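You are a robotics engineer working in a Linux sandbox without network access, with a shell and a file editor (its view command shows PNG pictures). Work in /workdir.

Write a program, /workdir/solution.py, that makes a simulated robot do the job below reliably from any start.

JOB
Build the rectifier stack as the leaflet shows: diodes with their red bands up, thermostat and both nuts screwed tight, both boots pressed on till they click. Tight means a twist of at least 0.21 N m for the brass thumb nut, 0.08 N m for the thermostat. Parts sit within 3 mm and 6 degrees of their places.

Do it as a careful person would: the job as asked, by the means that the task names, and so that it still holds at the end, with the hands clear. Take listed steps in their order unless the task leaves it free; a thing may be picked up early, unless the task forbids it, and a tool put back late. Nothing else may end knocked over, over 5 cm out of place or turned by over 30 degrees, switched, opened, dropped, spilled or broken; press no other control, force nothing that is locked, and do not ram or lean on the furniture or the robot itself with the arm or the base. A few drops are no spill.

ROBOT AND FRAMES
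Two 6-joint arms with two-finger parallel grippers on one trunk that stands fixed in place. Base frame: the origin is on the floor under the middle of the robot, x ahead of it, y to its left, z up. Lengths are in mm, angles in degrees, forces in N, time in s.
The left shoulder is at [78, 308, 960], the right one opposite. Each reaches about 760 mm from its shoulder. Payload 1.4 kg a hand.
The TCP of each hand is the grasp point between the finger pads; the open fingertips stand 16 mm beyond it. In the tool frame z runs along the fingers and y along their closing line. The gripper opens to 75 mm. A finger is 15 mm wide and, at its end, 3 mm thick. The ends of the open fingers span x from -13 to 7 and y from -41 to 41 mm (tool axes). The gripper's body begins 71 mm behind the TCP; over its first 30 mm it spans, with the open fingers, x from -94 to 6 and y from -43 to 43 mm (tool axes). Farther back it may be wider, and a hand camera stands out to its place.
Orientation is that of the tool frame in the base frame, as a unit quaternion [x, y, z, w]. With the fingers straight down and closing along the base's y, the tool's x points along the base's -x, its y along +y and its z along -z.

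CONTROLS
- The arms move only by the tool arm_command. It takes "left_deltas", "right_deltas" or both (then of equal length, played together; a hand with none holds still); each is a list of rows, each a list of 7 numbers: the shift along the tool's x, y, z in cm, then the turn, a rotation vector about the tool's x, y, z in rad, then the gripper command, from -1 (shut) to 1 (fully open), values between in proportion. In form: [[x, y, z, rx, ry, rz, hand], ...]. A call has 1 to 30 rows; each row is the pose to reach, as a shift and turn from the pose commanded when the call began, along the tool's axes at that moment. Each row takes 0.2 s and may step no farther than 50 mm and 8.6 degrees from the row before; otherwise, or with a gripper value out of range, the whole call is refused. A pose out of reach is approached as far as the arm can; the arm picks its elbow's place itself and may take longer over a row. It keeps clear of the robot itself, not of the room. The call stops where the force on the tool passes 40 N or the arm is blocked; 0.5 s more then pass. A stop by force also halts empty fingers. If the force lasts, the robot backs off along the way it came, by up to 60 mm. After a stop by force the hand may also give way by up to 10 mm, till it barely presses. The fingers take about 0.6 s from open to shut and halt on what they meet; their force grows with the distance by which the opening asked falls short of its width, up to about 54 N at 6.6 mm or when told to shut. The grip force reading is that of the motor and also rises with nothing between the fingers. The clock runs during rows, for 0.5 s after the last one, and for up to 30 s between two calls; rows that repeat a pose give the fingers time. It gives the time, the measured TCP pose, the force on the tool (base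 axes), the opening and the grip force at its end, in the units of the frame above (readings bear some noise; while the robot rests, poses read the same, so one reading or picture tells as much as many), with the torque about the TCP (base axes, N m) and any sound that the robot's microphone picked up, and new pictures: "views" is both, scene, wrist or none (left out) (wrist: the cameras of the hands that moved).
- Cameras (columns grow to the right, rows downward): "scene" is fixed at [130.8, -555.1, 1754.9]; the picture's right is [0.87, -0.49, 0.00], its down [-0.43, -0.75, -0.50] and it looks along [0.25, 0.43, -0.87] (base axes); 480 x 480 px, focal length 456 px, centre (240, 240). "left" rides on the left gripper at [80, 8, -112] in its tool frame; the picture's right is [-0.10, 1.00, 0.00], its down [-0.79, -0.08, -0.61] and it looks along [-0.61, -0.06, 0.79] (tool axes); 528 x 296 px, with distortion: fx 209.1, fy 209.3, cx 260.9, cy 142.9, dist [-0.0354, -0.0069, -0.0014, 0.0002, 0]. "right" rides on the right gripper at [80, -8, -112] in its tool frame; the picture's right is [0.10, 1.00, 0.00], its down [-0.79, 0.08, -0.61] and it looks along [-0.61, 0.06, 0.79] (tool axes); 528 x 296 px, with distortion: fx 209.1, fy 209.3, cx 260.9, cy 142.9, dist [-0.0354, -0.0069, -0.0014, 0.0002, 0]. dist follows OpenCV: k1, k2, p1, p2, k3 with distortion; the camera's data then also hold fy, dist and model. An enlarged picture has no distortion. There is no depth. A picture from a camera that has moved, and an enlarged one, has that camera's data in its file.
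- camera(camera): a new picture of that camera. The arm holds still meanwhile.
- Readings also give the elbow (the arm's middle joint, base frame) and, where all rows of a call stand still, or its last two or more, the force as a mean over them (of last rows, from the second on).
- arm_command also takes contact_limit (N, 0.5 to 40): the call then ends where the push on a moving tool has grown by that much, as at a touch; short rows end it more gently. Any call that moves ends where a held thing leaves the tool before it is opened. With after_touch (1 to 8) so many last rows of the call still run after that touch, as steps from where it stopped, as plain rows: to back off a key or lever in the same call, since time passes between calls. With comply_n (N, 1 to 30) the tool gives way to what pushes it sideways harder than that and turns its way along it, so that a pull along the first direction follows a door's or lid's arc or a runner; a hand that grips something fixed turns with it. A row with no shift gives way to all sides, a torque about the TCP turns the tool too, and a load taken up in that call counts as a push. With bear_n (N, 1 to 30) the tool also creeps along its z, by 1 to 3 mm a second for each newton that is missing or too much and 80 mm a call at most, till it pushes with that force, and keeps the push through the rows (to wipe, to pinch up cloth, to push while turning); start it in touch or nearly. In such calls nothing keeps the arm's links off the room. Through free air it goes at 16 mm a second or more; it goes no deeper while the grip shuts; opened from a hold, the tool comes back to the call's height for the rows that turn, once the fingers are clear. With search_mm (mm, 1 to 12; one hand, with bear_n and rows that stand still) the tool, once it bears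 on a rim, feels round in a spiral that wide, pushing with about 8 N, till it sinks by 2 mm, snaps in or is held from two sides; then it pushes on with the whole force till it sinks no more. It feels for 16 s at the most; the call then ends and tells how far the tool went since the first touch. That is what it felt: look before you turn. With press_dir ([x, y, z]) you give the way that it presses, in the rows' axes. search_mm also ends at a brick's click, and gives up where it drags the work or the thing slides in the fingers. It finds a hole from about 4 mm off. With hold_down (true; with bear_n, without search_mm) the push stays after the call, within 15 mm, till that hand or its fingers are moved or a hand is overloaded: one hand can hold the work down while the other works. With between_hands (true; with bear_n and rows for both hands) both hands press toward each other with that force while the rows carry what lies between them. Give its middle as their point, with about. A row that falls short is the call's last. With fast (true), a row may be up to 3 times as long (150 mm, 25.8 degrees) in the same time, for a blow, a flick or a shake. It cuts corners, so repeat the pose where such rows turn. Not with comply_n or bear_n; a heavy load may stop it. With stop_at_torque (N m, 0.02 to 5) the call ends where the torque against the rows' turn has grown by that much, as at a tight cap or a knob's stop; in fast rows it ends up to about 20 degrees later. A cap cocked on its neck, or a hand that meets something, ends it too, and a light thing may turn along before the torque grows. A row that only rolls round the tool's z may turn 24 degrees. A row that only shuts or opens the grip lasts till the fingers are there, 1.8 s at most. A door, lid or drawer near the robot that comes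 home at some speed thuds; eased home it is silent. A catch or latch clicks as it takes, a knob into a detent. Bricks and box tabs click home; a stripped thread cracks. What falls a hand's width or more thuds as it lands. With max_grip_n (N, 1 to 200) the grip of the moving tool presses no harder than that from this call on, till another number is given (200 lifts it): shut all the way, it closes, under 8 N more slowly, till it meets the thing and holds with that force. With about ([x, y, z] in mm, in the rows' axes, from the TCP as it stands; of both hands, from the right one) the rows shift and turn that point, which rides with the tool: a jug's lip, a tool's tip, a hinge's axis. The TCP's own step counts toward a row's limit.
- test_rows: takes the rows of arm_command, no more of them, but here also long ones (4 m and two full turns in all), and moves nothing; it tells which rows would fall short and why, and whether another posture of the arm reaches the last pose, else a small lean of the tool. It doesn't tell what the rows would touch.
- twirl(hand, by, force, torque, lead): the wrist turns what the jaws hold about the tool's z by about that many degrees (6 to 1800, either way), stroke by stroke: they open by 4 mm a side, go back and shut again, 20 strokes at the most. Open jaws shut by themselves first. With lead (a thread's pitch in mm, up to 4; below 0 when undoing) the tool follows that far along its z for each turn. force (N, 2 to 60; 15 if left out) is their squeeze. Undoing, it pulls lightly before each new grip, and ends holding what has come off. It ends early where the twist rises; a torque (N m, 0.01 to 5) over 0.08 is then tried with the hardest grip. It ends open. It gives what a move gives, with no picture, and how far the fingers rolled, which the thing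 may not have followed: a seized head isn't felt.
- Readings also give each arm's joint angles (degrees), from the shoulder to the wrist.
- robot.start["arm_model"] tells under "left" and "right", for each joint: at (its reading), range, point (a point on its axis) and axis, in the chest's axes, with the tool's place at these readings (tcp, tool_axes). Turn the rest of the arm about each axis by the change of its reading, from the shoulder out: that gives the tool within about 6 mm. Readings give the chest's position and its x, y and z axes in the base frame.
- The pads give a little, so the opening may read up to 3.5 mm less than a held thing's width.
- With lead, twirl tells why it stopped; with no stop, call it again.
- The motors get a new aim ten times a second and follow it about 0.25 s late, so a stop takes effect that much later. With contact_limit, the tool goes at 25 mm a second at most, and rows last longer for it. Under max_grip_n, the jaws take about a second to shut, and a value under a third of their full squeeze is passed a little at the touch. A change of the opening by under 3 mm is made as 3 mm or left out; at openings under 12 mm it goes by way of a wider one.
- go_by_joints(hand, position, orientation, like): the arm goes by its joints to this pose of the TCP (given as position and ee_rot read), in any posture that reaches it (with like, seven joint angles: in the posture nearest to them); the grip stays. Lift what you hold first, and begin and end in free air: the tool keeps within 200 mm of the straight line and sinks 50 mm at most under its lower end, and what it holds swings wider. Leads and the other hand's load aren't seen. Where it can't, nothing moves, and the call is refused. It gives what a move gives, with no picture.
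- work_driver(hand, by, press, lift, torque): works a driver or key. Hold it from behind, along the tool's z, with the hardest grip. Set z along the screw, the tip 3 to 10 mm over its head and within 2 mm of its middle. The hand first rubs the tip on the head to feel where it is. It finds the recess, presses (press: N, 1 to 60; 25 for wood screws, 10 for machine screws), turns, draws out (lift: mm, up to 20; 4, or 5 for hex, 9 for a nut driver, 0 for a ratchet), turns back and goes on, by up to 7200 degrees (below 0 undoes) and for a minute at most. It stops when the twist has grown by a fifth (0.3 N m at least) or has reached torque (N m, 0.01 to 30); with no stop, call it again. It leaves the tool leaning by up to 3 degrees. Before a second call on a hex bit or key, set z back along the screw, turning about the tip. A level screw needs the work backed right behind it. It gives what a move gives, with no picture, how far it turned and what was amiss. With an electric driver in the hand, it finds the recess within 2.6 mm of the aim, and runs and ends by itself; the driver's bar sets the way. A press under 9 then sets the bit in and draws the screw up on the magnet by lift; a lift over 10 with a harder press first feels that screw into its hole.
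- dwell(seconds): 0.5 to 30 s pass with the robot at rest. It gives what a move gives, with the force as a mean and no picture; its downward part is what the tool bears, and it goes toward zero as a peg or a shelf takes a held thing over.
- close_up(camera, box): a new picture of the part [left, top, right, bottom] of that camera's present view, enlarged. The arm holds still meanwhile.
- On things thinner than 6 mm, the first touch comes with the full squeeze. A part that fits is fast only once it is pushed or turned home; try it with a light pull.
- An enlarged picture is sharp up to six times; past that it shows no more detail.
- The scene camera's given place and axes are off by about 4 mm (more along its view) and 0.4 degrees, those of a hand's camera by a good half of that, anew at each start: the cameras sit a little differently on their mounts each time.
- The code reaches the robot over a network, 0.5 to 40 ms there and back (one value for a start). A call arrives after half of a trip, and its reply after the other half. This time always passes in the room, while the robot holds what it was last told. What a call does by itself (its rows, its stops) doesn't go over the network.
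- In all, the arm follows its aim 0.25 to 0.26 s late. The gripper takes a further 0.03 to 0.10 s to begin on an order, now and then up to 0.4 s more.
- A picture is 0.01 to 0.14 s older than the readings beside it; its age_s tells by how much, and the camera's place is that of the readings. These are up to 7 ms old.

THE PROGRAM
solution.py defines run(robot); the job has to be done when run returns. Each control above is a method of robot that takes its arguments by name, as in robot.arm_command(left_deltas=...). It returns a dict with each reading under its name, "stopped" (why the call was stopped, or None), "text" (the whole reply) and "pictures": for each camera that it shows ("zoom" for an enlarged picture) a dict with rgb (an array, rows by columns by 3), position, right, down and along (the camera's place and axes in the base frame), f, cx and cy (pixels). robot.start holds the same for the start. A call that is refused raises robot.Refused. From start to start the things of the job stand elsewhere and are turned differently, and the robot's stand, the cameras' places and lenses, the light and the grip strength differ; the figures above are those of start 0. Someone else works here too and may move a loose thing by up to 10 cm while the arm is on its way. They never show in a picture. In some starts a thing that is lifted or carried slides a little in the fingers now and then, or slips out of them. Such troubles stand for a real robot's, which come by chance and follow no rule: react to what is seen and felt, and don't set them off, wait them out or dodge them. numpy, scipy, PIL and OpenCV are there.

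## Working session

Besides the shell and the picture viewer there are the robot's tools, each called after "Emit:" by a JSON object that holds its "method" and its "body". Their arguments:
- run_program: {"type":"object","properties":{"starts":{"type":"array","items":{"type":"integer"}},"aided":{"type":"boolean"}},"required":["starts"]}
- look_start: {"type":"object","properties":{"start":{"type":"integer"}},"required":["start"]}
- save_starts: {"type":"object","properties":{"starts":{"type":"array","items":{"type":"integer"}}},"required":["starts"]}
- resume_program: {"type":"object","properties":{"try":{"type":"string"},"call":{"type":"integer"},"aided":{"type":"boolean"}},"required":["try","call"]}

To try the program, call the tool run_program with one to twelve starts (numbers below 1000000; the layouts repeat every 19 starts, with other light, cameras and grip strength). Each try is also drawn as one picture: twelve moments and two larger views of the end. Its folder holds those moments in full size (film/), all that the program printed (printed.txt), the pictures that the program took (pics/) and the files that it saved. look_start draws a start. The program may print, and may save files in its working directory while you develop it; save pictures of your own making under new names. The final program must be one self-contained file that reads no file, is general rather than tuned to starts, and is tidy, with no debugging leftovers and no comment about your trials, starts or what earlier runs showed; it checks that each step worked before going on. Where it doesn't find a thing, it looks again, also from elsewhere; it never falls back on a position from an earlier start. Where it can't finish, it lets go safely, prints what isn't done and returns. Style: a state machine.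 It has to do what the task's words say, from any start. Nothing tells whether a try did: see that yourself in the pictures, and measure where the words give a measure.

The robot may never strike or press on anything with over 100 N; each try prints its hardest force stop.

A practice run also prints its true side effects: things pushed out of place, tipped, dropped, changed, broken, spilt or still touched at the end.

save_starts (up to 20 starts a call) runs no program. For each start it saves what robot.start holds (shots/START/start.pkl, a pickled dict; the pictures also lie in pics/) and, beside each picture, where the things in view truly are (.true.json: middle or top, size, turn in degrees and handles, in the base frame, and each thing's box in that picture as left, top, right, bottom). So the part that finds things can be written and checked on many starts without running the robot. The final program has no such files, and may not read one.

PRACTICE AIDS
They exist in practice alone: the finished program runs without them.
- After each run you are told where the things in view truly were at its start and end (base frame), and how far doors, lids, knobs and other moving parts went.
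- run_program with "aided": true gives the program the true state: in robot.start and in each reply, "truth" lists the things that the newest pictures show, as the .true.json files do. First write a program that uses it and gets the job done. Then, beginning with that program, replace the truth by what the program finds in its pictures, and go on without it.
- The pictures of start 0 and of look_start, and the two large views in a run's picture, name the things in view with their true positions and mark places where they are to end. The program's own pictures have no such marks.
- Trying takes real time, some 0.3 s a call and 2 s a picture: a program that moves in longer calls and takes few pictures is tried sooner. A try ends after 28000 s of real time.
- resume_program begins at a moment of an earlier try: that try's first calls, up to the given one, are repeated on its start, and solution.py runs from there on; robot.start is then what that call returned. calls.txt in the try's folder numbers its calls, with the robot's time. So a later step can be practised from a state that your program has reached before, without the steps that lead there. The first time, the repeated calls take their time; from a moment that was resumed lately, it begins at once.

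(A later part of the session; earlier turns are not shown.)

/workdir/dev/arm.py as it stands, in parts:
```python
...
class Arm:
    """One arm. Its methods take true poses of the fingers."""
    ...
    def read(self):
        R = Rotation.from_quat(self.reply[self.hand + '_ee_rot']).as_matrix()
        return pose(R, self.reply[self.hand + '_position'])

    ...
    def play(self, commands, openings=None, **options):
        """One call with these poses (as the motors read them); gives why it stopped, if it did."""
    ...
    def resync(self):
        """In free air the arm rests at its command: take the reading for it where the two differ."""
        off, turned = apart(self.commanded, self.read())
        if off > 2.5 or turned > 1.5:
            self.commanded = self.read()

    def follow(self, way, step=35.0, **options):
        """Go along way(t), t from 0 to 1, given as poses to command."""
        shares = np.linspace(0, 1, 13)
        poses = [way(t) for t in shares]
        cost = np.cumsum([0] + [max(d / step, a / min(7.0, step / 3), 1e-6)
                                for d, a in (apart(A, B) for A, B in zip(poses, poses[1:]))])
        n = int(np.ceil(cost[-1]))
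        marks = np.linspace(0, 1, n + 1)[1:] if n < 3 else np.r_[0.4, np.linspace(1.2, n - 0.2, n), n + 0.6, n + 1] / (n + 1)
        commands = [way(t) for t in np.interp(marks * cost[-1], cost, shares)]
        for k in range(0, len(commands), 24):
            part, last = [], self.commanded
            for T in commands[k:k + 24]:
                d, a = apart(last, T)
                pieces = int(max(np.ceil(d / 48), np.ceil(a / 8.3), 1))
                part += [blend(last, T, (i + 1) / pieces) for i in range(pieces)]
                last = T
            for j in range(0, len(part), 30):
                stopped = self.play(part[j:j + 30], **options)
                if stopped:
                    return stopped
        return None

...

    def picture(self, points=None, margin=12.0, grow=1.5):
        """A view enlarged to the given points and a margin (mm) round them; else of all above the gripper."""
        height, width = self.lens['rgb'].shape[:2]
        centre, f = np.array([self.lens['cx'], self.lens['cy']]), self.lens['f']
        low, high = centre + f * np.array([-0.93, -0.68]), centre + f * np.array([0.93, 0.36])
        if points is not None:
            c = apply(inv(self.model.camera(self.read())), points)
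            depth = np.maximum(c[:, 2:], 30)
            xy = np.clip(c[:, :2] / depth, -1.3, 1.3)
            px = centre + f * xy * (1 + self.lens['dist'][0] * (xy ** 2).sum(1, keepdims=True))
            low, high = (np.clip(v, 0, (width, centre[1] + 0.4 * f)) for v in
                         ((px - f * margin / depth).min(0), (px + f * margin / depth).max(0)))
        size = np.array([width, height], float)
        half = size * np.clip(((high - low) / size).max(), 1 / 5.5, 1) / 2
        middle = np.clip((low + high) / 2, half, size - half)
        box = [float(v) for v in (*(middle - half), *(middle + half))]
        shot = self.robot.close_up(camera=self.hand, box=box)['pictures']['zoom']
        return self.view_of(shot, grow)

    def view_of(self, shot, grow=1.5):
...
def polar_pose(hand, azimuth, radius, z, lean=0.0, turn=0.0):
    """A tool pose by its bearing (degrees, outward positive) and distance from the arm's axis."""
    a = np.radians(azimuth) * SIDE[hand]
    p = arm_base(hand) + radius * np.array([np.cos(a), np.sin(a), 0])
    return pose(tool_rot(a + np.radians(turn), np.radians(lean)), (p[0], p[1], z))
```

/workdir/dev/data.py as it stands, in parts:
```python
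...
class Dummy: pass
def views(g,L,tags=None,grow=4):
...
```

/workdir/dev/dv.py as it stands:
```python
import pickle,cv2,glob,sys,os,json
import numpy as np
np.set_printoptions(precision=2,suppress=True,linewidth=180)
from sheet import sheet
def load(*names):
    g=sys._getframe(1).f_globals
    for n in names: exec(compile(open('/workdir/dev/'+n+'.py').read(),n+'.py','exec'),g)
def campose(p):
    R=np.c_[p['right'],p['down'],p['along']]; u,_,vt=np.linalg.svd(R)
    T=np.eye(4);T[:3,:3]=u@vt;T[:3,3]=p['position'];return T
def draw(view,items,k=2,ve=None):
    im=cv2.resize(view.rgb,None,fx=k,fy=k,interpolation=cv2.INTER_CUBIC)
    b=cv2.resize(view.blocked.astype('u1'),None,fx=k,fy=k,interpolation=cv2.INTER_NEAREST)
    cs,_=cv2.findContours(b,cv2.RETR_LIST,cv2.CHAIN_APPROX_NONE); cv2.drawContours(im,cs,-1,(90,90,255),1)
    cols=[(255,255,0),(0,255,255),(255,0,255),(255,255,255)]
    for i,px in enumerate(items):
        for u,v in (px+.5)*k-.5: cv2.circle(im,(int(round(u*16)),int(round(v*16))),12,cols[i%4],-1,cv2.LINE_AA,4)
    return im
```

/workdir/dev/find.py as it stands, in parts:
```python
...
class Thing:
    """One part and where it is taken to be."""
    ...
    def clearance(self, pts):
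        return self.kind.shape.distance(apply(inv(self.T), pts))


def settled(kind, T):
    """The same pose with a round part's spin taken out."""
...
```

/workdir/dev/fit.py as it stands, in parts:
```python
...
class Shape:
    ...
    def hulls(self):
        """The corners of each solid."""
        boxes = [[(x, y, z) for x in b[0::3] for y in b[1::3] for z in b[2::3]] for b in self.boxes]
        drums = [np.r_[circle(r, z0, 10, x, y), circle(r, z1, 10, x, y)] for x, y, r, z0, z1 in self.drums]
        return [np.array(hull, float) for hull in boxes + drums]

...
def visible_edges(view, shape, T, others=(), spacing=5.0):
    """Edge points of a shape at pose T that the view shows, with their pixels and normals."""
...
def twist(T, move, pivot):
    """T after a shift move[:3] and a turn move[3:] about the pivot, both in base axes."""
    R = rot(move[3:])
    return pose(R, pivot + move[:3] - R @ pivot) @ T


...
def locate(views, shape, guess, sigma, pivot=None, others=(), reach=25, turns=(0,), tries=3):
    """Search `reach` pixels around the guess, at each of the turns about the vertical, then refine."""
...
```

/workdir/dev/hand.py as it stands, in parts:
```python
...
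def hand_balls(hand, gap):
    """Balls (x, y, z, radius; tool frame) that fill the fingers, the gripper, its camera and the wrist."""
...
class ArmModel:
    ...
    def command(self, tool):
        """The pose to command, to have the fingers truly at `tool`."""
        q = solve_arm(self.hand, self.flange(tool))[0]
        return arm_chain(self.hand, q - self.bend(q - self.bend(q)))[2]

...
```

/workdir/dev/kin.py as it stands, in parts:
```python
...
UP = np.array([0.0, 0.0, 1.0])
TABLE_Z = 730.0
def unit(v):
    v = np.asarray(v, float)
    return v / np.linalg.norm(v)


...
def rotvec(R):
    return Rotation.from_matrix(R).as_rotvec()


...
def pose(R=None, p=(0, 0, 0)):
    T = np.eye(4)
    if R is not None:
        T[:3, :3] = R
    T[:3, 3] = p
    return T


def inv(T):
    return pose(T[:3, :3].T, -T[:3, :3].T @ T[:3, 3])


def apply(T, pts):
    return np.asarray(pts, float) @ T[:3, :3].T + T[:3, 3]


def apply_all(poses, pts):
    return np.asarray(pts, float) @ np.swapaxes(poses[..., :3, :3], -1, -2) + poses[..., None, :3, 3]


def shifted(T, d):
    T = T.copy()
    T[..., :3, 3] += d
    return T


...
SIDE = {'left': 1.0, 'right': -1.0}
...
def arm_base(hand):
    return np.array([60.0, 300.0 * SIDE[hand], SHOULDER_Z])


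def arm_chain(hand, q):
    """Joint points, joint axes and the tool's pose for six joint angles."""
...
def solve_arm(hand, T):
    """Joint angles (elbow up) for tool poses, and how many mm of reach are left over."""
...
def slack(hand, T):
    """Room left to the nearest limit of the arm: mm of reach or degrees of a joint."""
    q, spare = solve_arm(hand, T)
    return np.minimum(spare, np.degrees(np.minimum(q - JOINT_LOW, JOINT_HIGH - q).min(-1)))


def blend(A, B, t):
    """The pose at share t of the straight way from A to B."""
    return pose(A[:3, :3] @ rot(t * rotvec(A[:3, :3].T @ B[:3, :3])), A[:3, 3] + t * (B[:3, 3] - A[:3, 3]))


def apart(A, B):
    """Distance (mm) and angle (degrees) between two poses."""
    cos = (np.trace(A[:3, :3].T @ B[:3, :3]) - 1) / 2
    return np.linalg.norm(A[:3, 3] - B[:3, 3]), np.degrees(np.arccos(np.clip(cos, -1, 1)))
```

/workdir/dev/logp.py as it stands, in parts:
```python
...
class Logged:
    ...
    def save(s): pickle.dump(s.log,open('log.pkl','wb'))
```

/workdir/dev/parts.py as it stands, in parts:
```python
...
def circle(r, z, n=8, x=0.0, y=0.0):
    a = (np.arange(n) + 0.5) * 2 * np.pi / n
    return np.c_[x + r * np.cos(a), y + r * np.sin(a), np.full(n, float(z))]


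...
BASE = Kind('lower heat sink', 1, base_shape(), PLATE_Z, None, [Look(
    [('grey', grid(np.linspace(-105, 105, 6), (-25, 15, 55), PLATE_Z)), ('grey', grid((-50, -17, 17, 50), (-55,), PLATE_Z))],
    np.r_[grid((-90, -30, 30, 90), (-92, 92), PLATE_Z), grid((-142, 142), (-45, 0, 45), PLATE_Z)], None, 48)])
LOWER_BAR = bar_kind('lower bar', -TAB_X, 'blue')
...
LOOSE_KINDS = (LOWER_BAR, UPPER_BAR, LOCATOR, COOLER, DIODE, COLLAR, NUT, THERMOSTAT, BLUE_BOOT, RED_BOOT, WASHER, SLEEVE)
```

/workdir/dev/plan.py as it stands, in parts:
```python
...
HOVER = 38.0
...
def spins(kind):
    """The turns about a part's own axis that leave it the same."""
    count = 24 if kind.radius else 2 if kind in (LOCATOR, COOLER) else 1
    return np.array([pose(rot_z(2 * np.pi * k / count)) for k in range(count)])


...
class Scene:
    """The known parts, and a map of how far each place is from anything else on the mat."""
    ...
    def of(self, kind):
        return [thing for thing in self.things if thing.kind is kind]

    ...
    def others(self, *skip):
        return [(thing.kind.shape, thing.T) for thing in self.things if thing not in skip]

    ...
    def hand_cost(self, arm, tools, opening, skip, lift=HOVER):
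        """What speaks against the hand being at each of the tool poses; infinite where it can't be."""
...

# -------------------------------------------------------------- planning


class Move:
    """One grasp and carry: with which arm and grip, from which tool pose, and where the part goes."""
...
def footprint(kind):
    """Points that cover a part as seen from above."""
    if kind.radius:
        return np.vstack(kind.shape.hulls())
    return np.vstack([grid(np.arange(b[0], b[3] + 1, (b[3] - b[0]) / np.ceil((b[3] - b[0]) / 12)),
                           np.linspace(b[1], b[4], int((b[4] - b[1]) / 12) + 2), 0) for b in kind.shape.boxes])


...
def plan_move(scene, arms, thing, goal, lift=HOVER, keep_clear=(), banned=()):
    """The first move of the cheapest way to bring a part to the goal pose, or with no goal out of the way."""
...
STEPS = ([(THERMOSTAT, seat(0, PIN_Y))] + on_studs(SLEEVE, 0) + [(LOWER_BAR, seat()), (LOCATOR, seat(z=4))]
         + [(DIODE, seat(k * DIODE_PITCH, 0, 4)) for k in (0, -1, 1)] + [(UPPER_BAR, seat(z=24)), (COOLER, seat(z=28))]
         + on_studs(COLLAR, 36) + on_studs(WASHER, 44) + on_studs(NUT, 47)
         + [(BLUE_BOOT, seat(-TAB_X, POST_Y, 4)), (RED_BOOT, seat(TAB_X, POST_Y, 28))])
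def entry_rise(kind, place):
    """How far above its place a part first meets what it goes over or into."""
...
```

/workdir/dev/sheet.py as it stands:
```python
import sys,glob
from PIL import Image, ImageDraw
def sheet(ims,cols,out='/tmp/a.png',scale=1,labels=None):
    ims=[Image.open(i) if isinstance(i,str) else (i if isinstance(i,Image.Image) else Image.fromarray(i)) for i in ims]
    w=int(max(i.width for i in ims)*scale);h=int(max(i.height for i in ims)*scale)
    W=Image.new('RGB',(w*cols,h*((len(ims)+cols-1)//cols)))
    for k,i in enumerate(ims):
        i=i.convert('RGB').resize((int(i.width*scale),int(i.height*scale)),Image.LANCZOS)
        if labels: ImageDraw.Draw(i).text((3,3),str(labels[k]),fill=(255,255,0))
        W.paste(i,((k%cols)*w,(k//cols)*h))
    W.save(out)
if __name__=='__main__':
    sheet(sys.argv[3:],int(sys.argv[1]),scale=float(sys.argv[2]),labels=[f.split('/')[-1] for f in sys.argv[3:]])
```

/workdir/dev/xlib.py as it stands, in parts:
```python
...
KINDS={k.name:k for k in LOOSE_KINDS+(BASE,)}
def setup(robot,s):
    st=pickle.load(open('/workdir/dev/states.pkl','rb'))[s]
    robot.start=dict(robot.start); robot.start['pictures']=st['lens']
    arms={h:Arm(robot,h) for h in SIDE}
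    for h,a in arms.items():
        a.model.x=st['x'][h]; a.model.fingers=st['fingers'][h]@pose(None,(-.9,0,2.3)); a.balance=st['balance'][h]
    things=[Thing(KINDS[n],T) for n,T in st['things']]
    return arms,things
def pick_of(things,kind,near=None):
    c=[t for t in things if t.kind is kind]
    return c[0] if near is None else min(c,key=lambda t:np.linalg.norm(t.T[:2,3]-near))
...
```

```bash
cd /workdir/dev; python3 - <<'E'
s=open('arm.py').read()
a=s.index("    def follow(");b=s.index("    def picture(")
s=s[:a]+'''    def run(self, commands, **options):
        """Play any number of rows, split where they step too far."""
        rows, last = [], self.commanded
        for T in commands:
            d, a = apart(last, T)
            pieces = int(max(np.ceil(d / 48), np.ceil(a / 8.3), 1))
            rows += [blend(last, T, (k + 1) / pieces) for k in range(pieces)]
            last = T
        while rows:
            count = next((k for k, T in enumerate(rows[:30]) if apart(self.commanded, T)[1] > 160), 30)
            stopped = self.play(rows[:count], **options)
            if stopped:
                return stopped
            rows = rows[count:]
        return None

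    def rows(self, tools, step):
        """Commands that pass through the tool poses at an even pace, easing in and out."""
        cost = np.cumsum([0] + [max(d / step, a / min(7.0, step / 2), 1e-6) for d, a in map(apart, tools, tools[1:])])
        n = int(np.ceil(cost[-1]))
        marks = np.linspace(0, 1, n + 1)[1:] if n < 3 else np.r_[0.4, np.linspace(1.2, n - 0.2, n), n + 0.6, n + 1] / (n + 1)
        places = np.minimum(np.interp(marks * cost[-1], cost, np.arange(len(tools))), len(tools) - 1 - 1e-9)
        return [self.model.command(blend(tools[int(k)], tools[int(k) + 1], k % 1)) for k in places]

    def arc(self, tool, count=16):
        """The tool poses on the way to a pose when each joint turns evenly."""
        q0, q1 = solve_arm(self.hand, self.commanded)[0], solve_arm(self.hand, self.model.command(tool))[0]
        return np.array([self.model.tool(arm_chain(self.hand, q)[2]) for q in np.linspace(q0, q1, count)[:-1]] + [tool])

    def swing(self, tool, step=40.0):
        stopped = self.run(self.rows(self.arc(tool), step))
        self.resync()
        return stopped

    def line(self, tool, step=20.0, **options):
        """Go straight to a pose."""
        return self.run(self.rows([self.aim, tool], step), **options)

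    def nudge(self, tool, within=0.3, tries=2):
        """Make up for what the readings say is missing to a pose in free air."""
        for _ in range(tries):
            now = self.tool
            if apart(now, tool)[0] > within:
                self.play([self.model.command(twist(self.aim, np.r_[tool[:3, 3] - now[:3, 3], 0, 0, 0], now[:3, 3]))] * 2)

    def grip(self, opening, **options):
        """Move the fingers and wait for them."""
        self.play([self.commanded] * 3, [opening] * 3, **options)
        return self.gap

'''+s[b:]
open('arm.py','w').write(s)
s=open('plan.py').read()
s=s.replace('''

# -------------------------------------------------------------- planning
''','''
    def route(self, arm, tool, load=None):
        """Commands that go up, across and down to a pose, clear of everything."""
        balls = hand_balls(arm.hand, max(arm.gap, arm.opening))
        if load:
            outline = np.r_[footprint(load.kind), np.vstack(load.kind.shape.hulls())]
            balls = np.r_[balls, np.c_[apply(arm.hold, outline), np.zeros(len(outline))]]
        way = arm.arc(tool, int(np.clip(max(np.divide(apart(arm.aim, tool), (15, 6))), 4, 40)))
        rises = np.arange(0, 200, 10.0)
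        pts = apply_all(way, balls[:, :3])[:, None] + rises[:, None, None] * UP
        room = self.clearance(pts, balls[:, 3], [load], 20.0).min(2)
        if room[:, 0].min() > min(room[0, 0], room[-1, 0], 18) - 1 > 5 and apart(way[0], tool)[0] < 120:
            return arm.rows(way, 20)
        blocked = (room < 18) | ((pts[..., 2] - balls[:, 3]).min(2) < TABLE_Z + 45)
        rise = np.where(blocked, rises + 10, 0).max(1)
        rise = np.max([rise[np.clip(np.arange(len(way)) + k, 0, len(way) - 1)] - 4 * abs(k) for k in range(-8, 9)], 0)

        def lifted(T, height):
            T = shifted(T, height * UP)
            inward = unit((arm_base(arm.hand) - T[:3, 3]) * (1, 1, 0))
            options = np.array([shifted(T, d * inward) for d in range(0, 150, 5)])
            return options[np.argmax(arm.model.slack(options) > 0.5)]

        up, down = ([lifted(way[k], h) for h in np.linspace(0, rise[k], 6)] for k in (0, -1))
        across = [lifted(T, h) for T, h in zip(way, rise)]
        return arm.rows(up, 18) + arm.rows(across, 25 if load else 38) + arm.rows([across[-1]] + down[:0:-1] + [tool], 16)


# -------------------------------------------------------------- planning
''')
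open('plan.py','w').write(s)
s=open('xlib.py').read()
s=s[:s.index('def pick_of')].replace("return arms,things","sc=Scene(); sc.things=things; sc.open_mat=st['mat']\n    return arms,sc")+'''
def pick_of(sc,kind,near=None):
    c=[t for t in sc.of(kind) if not t.built]
    return c[0] if near is None else min(c,key=lambda t:np.linalg.norm(t.T[:2,3]-near))
def P(*x):
    print(*[np.round(v,1).tolist() if isinstance(v,(np.ndarray,list,float,np.floating)) else v for v in x])
def extra(a):
    t=a.reply['text']; t=t[t.index('chest axes'):]; return t[t.index(']]')+2:].replace('\\n','|')[:170]
def say(a,tag):
    r=a.reply; P(tag,'tip',apply(a.tool,[0,0,16]),'F',a.force,'gap',a.gap,extra(a)[:90])
DBG=[]
def dbg(v,items):
    k=2; im=cv2.resize(v.rgb,None,fx=k,fy=k,interpolation=cv2.INTER_CUBIC)
    b=cv2.resize(v.blocked.astype('u1'),None,fx=k,fy=k,interpolation=cv2.INTER_NEAREST)
    cv2.drawContours(im,cv2.findContours(b,cv2.RETR_LIST,cv2.CHAIN_APPROX_NONE)[0],-1,(90,90,255),1)
    for i,(sh,T,oth) in enumerate(items):
        for u,w in (visible_edges(v,sh,T,oth)[1]+.5)*k-.5: cv2.circle(im,(int(u*16),int(w*16)),14,[(255,255,0),(0,255,255),(255,0,255)][i%3],-1,cv2.LINE_AA,4)
    DBG.append(1); cv2.imwrite('dbg%02d.png'%len(DBG),im[...,::-1])
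def relook(a,t,sc,sig=(3,3,1.5,1,1,3)):
    v=a.picture(t.corners,margin=14); oth=sc.others(t)
    f=locate([v],t.kind.shape,t.T,sig,t.middle,oth,reach=20)
    P('look',t.kind.name,round(f.share,2),apply(f.T,[0,0,t.kind.height/2])-t.middle); t.T=settled(t.kind,f.T); dbg(v,[(t.kind.shape,t.T,oth)]); return f
def go(a,sc,T,load=None):
    st=a.run(sc.route(a,T,load)); a.resync()
    if st: print('ROUTE',st[:80])
def grab(sc,m,t,force=30):
    a=m.arm; a.opening=m.grip.opening; old=t.T.copy()
    go(a,sc,shifted(m.tool,UP*HOVER)); relook(a,t,sc,(3,3,1.5,1,1,3) if t.kind.radius else (3,3,2,2,2,2))
    T=shifted(m.tool,t.middle-apply(old,[0,0,t.kind.height/2])) if t.kind.radius and not t.lying else t.T@inv(old)@m.tool
    a.line(shifted(T,UP*4),step=10); a.nudge(shifted(T,UP*4),.7,1); a.line(shifted(a.aim,-UP*4),step=4); P('err',a.tool[:3,3]-T[:3,3],'F',a.force)
    a.grip(0,max_grip_n=force); a.hold=inv(a.tool)@t.T; g=a.gap
    a.line(shifted(a.aim,UP*30),step=8); P('gap',g,a.gap,'F',a.force,extra(a)); t.T=a.tool@a.hold
def inhand(a,t,views):
    tool=views[0].T@a.model.fingers; t.T=tool@a.hold
    f=locate(views,t.kind.shape,t.T,(1.5,1.5,1.5,2,2,2),tool[:3,3],(),reach=12)
    H=inv(tool)@f.T; P('inhand',round(f.share,2),H[:3,3]-a.hold[:3,3],'turn',np.degrees(rotvec(H[:3,:3]@a.hold[:3,:3].T))); a.hold=H; t.T=f.T
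def aim_at(a,t,sc,focus):
    base=sc.base
    vw=a.picture(); vz=a.picture(np.r_[Thing(t.kind,a.tool@a.hold).corners,apply(base.T,focus)],margin=6)
    inhand(a,t,[vz]); oth=sc.others(base)
    f=locate([vw,vz],BASE.shape,base.T,(2,2,2,.4,.4,.6),apply(base.T,focus[0]),oth,reach=8)
    P('base',round(f.share,2),apply(f.T,focus[0])-apply(base.T,focus[0]))
    dbg(vw,[(BASE.shape,f.T,oth)]); dbg(vz,[(BASE.shape,f.T,oth),(t.kind.shape,t.T,())])
    return f.T
def best_spin(a,sc,t,goal,opening,rise):
    C=goal@spins(t.kind); c=sc.hand_cost(a,C@inv(a.hold),opening,[t],rise); return spins(t.kind)[c.argmin()],c.min()
def park(a,sc): a.opening=0; go(a,sc,polar_pose(a.hand,72,260,1000))
def fetch(sc,arms,t,place,force=30,only=None):
    """bring t over its place, 3 mm above the entry; gives arm, final tool pose, grip"""
    rise=entry_rise(t.kind,place); last=None
    while True:
        m=plan_move(sc,[arms[only]] if only else list(arms.values()),t,sc.base.T@place,rise+14); a=m.arm
        P('==',t.kind.name,m.purpose,a.hand,'lean',np.degrees(np.arccos(-m.tool[2,2])),'w',m.grip.width,'cost',m.cost)
        for b in arms.values():
            if b is not a and b.tool[2,3]<990: park(b,sc)
        grab(sc,m,t,force)
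        S,c=best_spin(a,sc,t,m.target,m.grip.opening,rise+14 if m.purpose=='build' else HOVER)
        if m.purpose=='build': break
        T=m.target@S@inv(a.hold); go(a,sc,shifted(T,UP*25),t)
        v=a.picture(Thing(t.kind,a.tool@a.hold).corners,margin=6); inhand(a,t,[v]); dbg(v,[(t.kind.shape,t.T,())])
        T=m.target@S@inv(a.hold); a.line(shifted(T,UP*5),step=10); a.line(shifted(T,-UP*1),step=2,contact_limit=5); P('put',a.tool[:3,3]-T[:3,3],a.force)
        t.T=settled(t.kind,m.target); a.grip(m.grip.opening); a.line(shifted(a.aim,UP*HOVER),step=10); relook(a,t,sc)
    go(a,sc,shifted(m.target@S@inv(a.hold),UP*(rise+12)),t)
    top=place[:3,3]+UP*rise; B=aim_at(a,t,sc,np.array([top,top-UP*min(rise,25)]))
    T=B@place@S@inv(a.hold); a.line(shifted(T,UP*(rise+3)),step=5); a.nudge(shifted(T,UP*(rise+3))); P('err',a.tool[:3,3]-T[:3,3]-UP*(rise+3))
    return a,T,m.grip,rise
def lower(a,T,d,lim=5,step=4):
    a.line(shifted(a.aim,-UP*(a.tool[2,3]-T[2,3]-d)),step=step,contact_limit=lim); P('down',a.tool[:3,3]-T[:3,3],'F',a.force,extra(a)[:24])
def leave(a,t,sc,place,grip,rise):
    a.grip(grip.width+8); t.T=sc.base.T@place; t.built=True
    a.line(shifted(a.aim,UP*max(rise,25)),step=10); a.resync(); relook(a,t,sc,(1.5,1.5,3,1,1,1))
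def checkpoint(robot,sc,arms,name):
    pickle.dump(dict(things=[(t.kind.name,t.T,t.built) for t in sc.things],arms={h:(a.commanded,a.opening,getattr(a,'hold',None)) for h,a in arms.items()}),open('/workdir/dev/ck_%s.pkl'%name,'wb'))
    print('checkpoint',name,len([e for e in robot.log[1:] if e[0]!='note']))
def restore(sc,arms,name):
    d=pickle.load(open('/workdir/dev/ck_%s.pkl'%name,'rb')); sc.things=[]
    for n,T,b in d['things']: sc.things.append(Thing(KINDS[n],T)); sc.things[-1].built=b
    for h,a in arms.items(): a.commanded,a.opening,a.hold=d['arms'][h]
'''
open('xlib.py','w').write(s)
E
cat > x3.py <<'E'

def run(robot):
    robot=Logged(robot)
    try:
        arms,sc=setup(robot,2)
        for k in (1,2,3):
            kind,place=STEPS[k]; t=pick_of(sc,kind,apply(sc.base.T,place[:3,3])[:2])
            a,T,grip,rise=fetch(sc,arms,t,place,30 if kind.radius else 200)
            lower(a,T,0); leave(a,t,sc,place,grip,rise); checkpoint(robot,sc,arms,'a%d'%k)
    finally: robot.save()
E
./mk.sh kin.py fit.py parts.py hand.py arm.py find.py plan.py logp.py xlib.py x3.py
```

```text
(no output)
```

Emit:
{"method": "resume_program", "body": {"try": "010_start2", "call": 90}}

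```text
start 2: the program ran to its end; ended at 250 s after 54 calls; force stops 0; side effects: none; picture: runs/015_start2/film.png
truly, at the start (base frame, mm): lower heat sink middle [387.0, -81.0, 785.0], turned 3.0 degrees; lower bus bar middle [538.0, 231.0, 752.0], turned -87.0 degrees; upper bus bar middle [374.0, -385.0, 747.0], turned 165.0 degrees; diode locator middle [657.0, -60.0, 745.0], turned -77.0 degrees; disc diode middle [506.0, 402.0, 740.0], turned 152.0 degrees; disc diode middle [311.0, 178.0, 740.0], turned 143.0 degrees; disc diode middle [237.0, 316.0, 740.0], turned 146.0 degrees; upper heat sink middle [757.0, 346.0, 748.0], turned -82.0 degrees; stud sleeve middle [447.0, -249.0, 748.0], turned -160.0 degrees; insulating collar middle [635.0, -599.0, 734.0], turned 177.0 degrees; thrust washer middle [531.0, -564.0, 743.0], turned -70.0 degrees; stud sleeve middle [636.0, -284.0, 748.0], turned -71.0 degrees; insulating collar middle [441.0, -567.0, 734.0], turned 84.0 degrees; thrust washer middle [579.0, -546.0, 743.0], turned -70.0 degrees; blue terminal boot middle [407.0, 268.0, 739.0], turned -32.0 degrees; red terminal boot middle [632.0, 105.0, 739.0], turned 98.0 degrees
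truly, at the end (base frame, mm): lower heat sink middle [387.0, -81.0, 785.0], turned 3.0 degrees; lower bus bar middle [497.0, 197.0, 752.0], turned -79.0 degrees; upper bus bar middle [374.0, -385.0, 747.0], turned 165.0 degrees; diode locator middle [657.0, -60.0, 745.0], turned -77.0 degrees; disc diode middle [506.0, 402.0, 740.0], turned 152.0 degrees; disc diode middle [311.0, 178.0, 740.0], turned 143.0 degrees; upper heat sink middle [757.0, 346.0, 748.0], turned -82.0 degrees; stud sleeve middle [290.0, -87.0, 793.0], turned -140.0 degrees; insulating collar middle [635.0, -599.0, 734.0], turned 177.0 degrees; thrust washer middle [531.0, -564.0, 743.0], turned -70.0 degrees; stud sleeve middle [483.0, -75.0, 793.0], turned -37.0 degrees; insulating collar middle [441.0, -567.0, 734.0], turned 84.0 degrees; thrust washer middle [579.0, -546.0, 743.0], turned -70.0 degrees; blue terminal boot middle [407.0, 268.0, 739.0], turned -32.0 degrees; red terminal boot middle [632.0, 105.0, 739.0], turned 98.0 degrees; brass thumb nut middle [709.0, -466.0, 737.0], turned 114.0 degrees
== sleeve build right lean 0.5 w 14 cost 0.2
look sleeve 0.8 [-0.2, 1.2, -0.0]
err [0.2, -0.1, -0.4] F [-2.5, 0.0, 0.1]
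gap 13.0 13.0 F [1.1, 0.2, -0.5] 
inhand 0.5 [-0.3, 0.6, 1.4] turn [-0.6, 0.0, -0.0]
base 0.7 [-0.2, 1.0, 1.1]
err [-0.3, 0.3, -0.3]
down [-0.1, -0.5, 1.8] F [-0.1, 0.2, 1.0] 
look sleeve 0.6 [0.5, 0.9, 1.3]
checkpoint a1 17
== sleeve build right lean 25.1 w 14 cost 1.8
look sleeve 0.8 [-1.9, -1.2, -2.8]
err [-0.1, -0.8, 0.5] F [5.1, 1.0, -1.1]
gap 13.0 13.0 F [-4.8, -0.2, -0.4] 
inhand 0.7 [-0.3, -0.0, 0.6] turn [-0.6, 0.1, 0.3]
base 0.7 [-1.7, 1.1, -0.7]
err [1.3, 0.6, 1.0]
down [0.7, 0.3, 66.5] F [0.6, 0.9, 0.8] |stopped in row 3 (right
look sleeve 0.6 [-1.2, -0.2, -0.3]
checkpoint a2 34
== lower bar build left lean 25.1 w 54 cost 2.8
look lower bar 0.4 [-0.3, -2.1, -7.4]
err [-8.2, 0.8, -0.9] F [0.9, -1.1, 0.3]
gap 49.5 49.5 F [0.7, 0.2, -6.3] 
ROUTE stopped in row 7 (left hand): the held thing left the tool; the commanded pose i
inhand 0.1 [-2.2, -1.7, -1.5] turn [0.7, 0.5, -3.1]
base 0.7 [4.7, 0.4, 1.6]
err [-1.3, 0.7, -1.8]
down [-0.8, 0.2, 53.3] F [0.3, 0.0, -0.8] |stopped in row 7 (left 
look lower bar 0.2 [0.2, -0.0, 1.1]
checkpoint a3 54
```

```bash
cd /workdir/runs/015_start2; python3 ../../dev/sheet.py 3 0.55 dbg0[3-9].png dbg1[01].png
```

```text
(no output)
```

View /tmp/a.png

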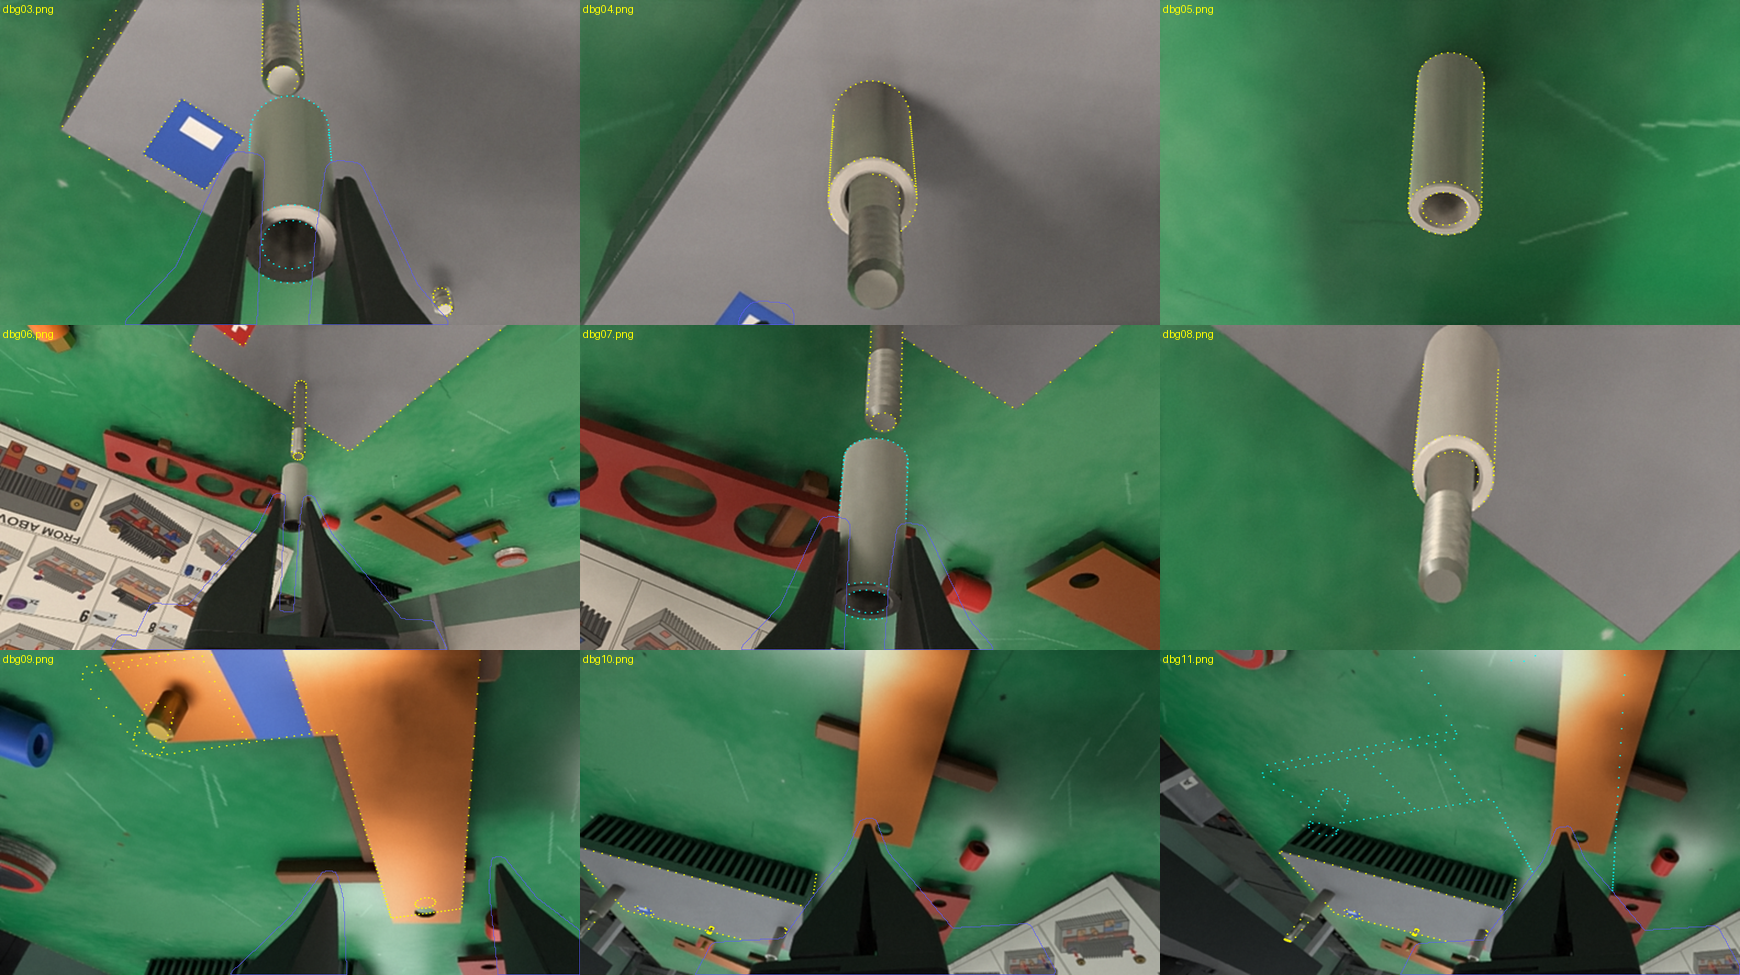

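```bash
cd /workdir/dev; cat > lg.py <<'E'
import pickle,sys,glob,numpy as np
L=pickle.load(open(glob.glob('/workdir/runs/%s*/log.pkl'%sys.argv[1])[0],'rb')); L=[e for e in L if e[0]!='note']
for i in range(int(sys.argv[2]),min(int(sys.argv[3])+1,len(L))):
    n,k,r,tag=L[i]
    if n=='close_up': print(i,n,k['camera']); continue
    h=k.get('hand') or ('left' if 'left_deltas' in k else 'right'); t=r['text']; t=t[t.index('chest axes'):]; t=t[t.index(']]')+2:].replace('\n','|')[:110]
    print(i,h[0],len(k.get(h+'_deltas',[])),np.round(k.get(h+'_deltas',[[0]*7])[-1],2).tolist()[:3],r[h+'_position'],r[h+'_joint angles'],'F',r[h+'_force'],r[h+'_finger_gap'],t)
E
python3 lg.py 015 26 45
```

```text
26 close_up right
27 close_up right
28 r 2 [0.48, 0.22, 0.81] [480.4, -79.7, 877.8] [27.7, 36.9, 0.0, 79.2, 41.9, 87.7, -9.3] F [5.1, 2.8, 0.5] 13.0 
29 r 2 [-0.16, -0.01, -0.19] [480.9, -78.9, 879.2] [27.7, 37.0, 0.0, 78.9, 42.1, 87.6, -9.3] F [-0.6, -0.6, -0.4] 13.0 
30 r 2 [-0.03, -0.04, -0.09] [482.4, -78.6, 881.2] [27.7, 37.0, 0.0, 78.3, 42.4, 87.6, -9.3] F [-1.7, -1.3, -0.3] 13.0 
31 r 21 [2.61, 0.12, 6.42] [481.8, -78.9, 878.7] [27.7, 37.2, 0.0, 78.6, 42.2, 87.7, -9.3] F [0.6, 0.9, 0.8] 13.0 |stopped in row 3 (right hand): the force on the tool changed by as much as was asked; the commanded pose now 
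32 r 3 [0.0, 0.0, 0.0] [481.8, -79.0, 878.7] [27.7, 37.2, 0.0, 78.6, 42.2, 87.7, -9.3] F [0.4, -0.4, 0.2] 22.0 
33 r 10 [-2.41, -0.13, -6.04] [480.1, -79.6, 942.8] [27.7, 35.3, 0.0, 67.0, 55.8, 87.7, -9.4] F [0.4, 0.2, -1.3] 22.0 
34 close_up right
35 r 24 [49.15, -16.4, -25.79] [140.1, -542.7, 1003.0] [-71.9, 7.5, 0.0, 91.6, 82.5, 89.0, -2.7] F [0.9, -1.8, 0.4] 0.0 
36 l 28 [17.01, -51.47, 18.68] [575.0, 234.2, 796.8] [4.0, 72.8, 0.0, 30.4, 76.9, 65.4, -82.5] F [-6.4, -0.1, 1.1] 68.2 
37 close_up left
38 l 8 [1.62, -0.29, 3.94] [568.4, 231.9, 754.5] [4.1, 84.2, 0.0, 17.3, 82.5, 64.6, -82.9] F [1.7, -0.4, 1.2] 68.2 
39 l 2 [0.08, 0.02, 0.08] [567.2, 232.6, 751.9] [4.0, 85.4, 0.0, 15.5, 83.6, 64.6, -82.9] F [2.6, 0.2, 0.5] 68.2 
40 l 1 [0.16, 0.06, 0.36] [565.3, 232.9, 748.8] [4.0, 86.3, 0.0, 14.4, 84.3, 64.6, -83.0] F [0.9, -1.1, 0.3] 68.0 
41 l 3 [0.0, 0.0, 0.0] [570.9, 232.2, 751.7] [4.0, 86.2, 0.0, 13.9, 83.6, 64.6, -83.1] F [0.5, -0.5, 4.3] 49.5 
42 l 7 [-1.18, -0.61, -2.67] [566.9, 233.2, 772.7] [4.0, 83.9, 0.0, 13.9, 86.4, 64.8, -83.2] F [0.7, 0.2, -6.3] 49.5 
43 l 23 [-31.7, -20.99, 6.78] [534.7, 163.6, 826.3] [14.9, 71.4, 0.0, 26.5, 82.3, 74.7, -53.1] F [5.7, -1.5, -1.0] 0.0 |stopped in row 7 (left hand): the held thing left the tool; the commanded pose is now the measured one
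44 close_up left
45 close_up left
```

```bash
cd /workdir/dev; cat > rl.py <<'E'
from data import *
load('kin','fit','parts','hand','arm','find','plan')
S=pickle.load(open('states.pkl','rb')); K={k.name:k for k in LOOSE_KINDS+(BASE,)}
def runviews(run,s):
    L=pickle.load(open(glob.glob('/workdir/runs/%s*/log.pkl'%run)[0],'rb')); L=[e for e in L if e[0]!='note']
    r=Dummy(); r.start=dict(L[0][2]); r.start['pictures']=S[s]['lens']; arms={h:Arm(r,h) for h in SIDE}; V={}
    for h,a in arms.items(): a.model.x=S[s]['x'][h]; a.model.fingers=S[s]['fingers'][h]@pose(None,(-.9,0,2.3)); a.balance=S[s]['balance'][h]
    for i,e in enumerate(L):
        if e[0]=='close_up': V[i]=arms[e[1]['camera']].view_of(e[2]['pictures']['zoom'])
        else:
            for a in arms.values(): a.reply=e[2]
    sc=Scene(); sc.things=[Thing(K[n],T) for n,T in S[s]['things']]; sc.open_mat=S[s]['mat']
    return V,sc,arms
def show(v,items,k=2): return draw(v,[visible_edges(v,sh,T)[1] for sh,T in items],k)
E
cat > t3.py <<'E'
from rl import *
V,sc,arms=runviews('015',2); v=V[37]; t=sc.of(LOWER_BAR)[0]; print(t.T)
f=locate([v],t.kind.shape,t.T,(3,3,2,2,2,2),t.middle,(),reach=30,tries=8); print(f.share,f.T)
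A=pickle.load(open('truths.pkl','rb')); print([x for x in A[2] if 'bar' in x['name']])
sheet([show(v,[(t.kind.shape,t.T)],3),show(v,[(t.kind.shape,f.T)],3)],1)
E
python3 t3.py
```

```text
[[  0.06   0.99   0.08 570.95]
 [ -1.     0.06  -0.   237.21]
 [ -0.01  -0.08   1.   740.92]
 [  0.     0.     0.     1.  ]]
0.43906382100880875 [[  0.06   0.99   0.15 570.47]
 [ -1.     0.06   0.01 235.11]
 [  0.    -0.15   0.99 733.52]
 [  0.     0.     0.     1.  ]]
[{'name': 'lower bus bar', 'centre': [538.0, 231.0, 752.0], 'size': [226.0, 117.0, 20.0], 'yaw': -87.0, 'tilt': 0, 'foot_top_z': [742.0, 762.0]}, {'name': 'upper bus bar', 'centre': [374.0, -385.0, 747.0], 'size': [226.0, 117.0, 20.0], 'yaw': 165.0, 'tilt': 5, 'foot_top_z': [727.0, 767.0]}]
```

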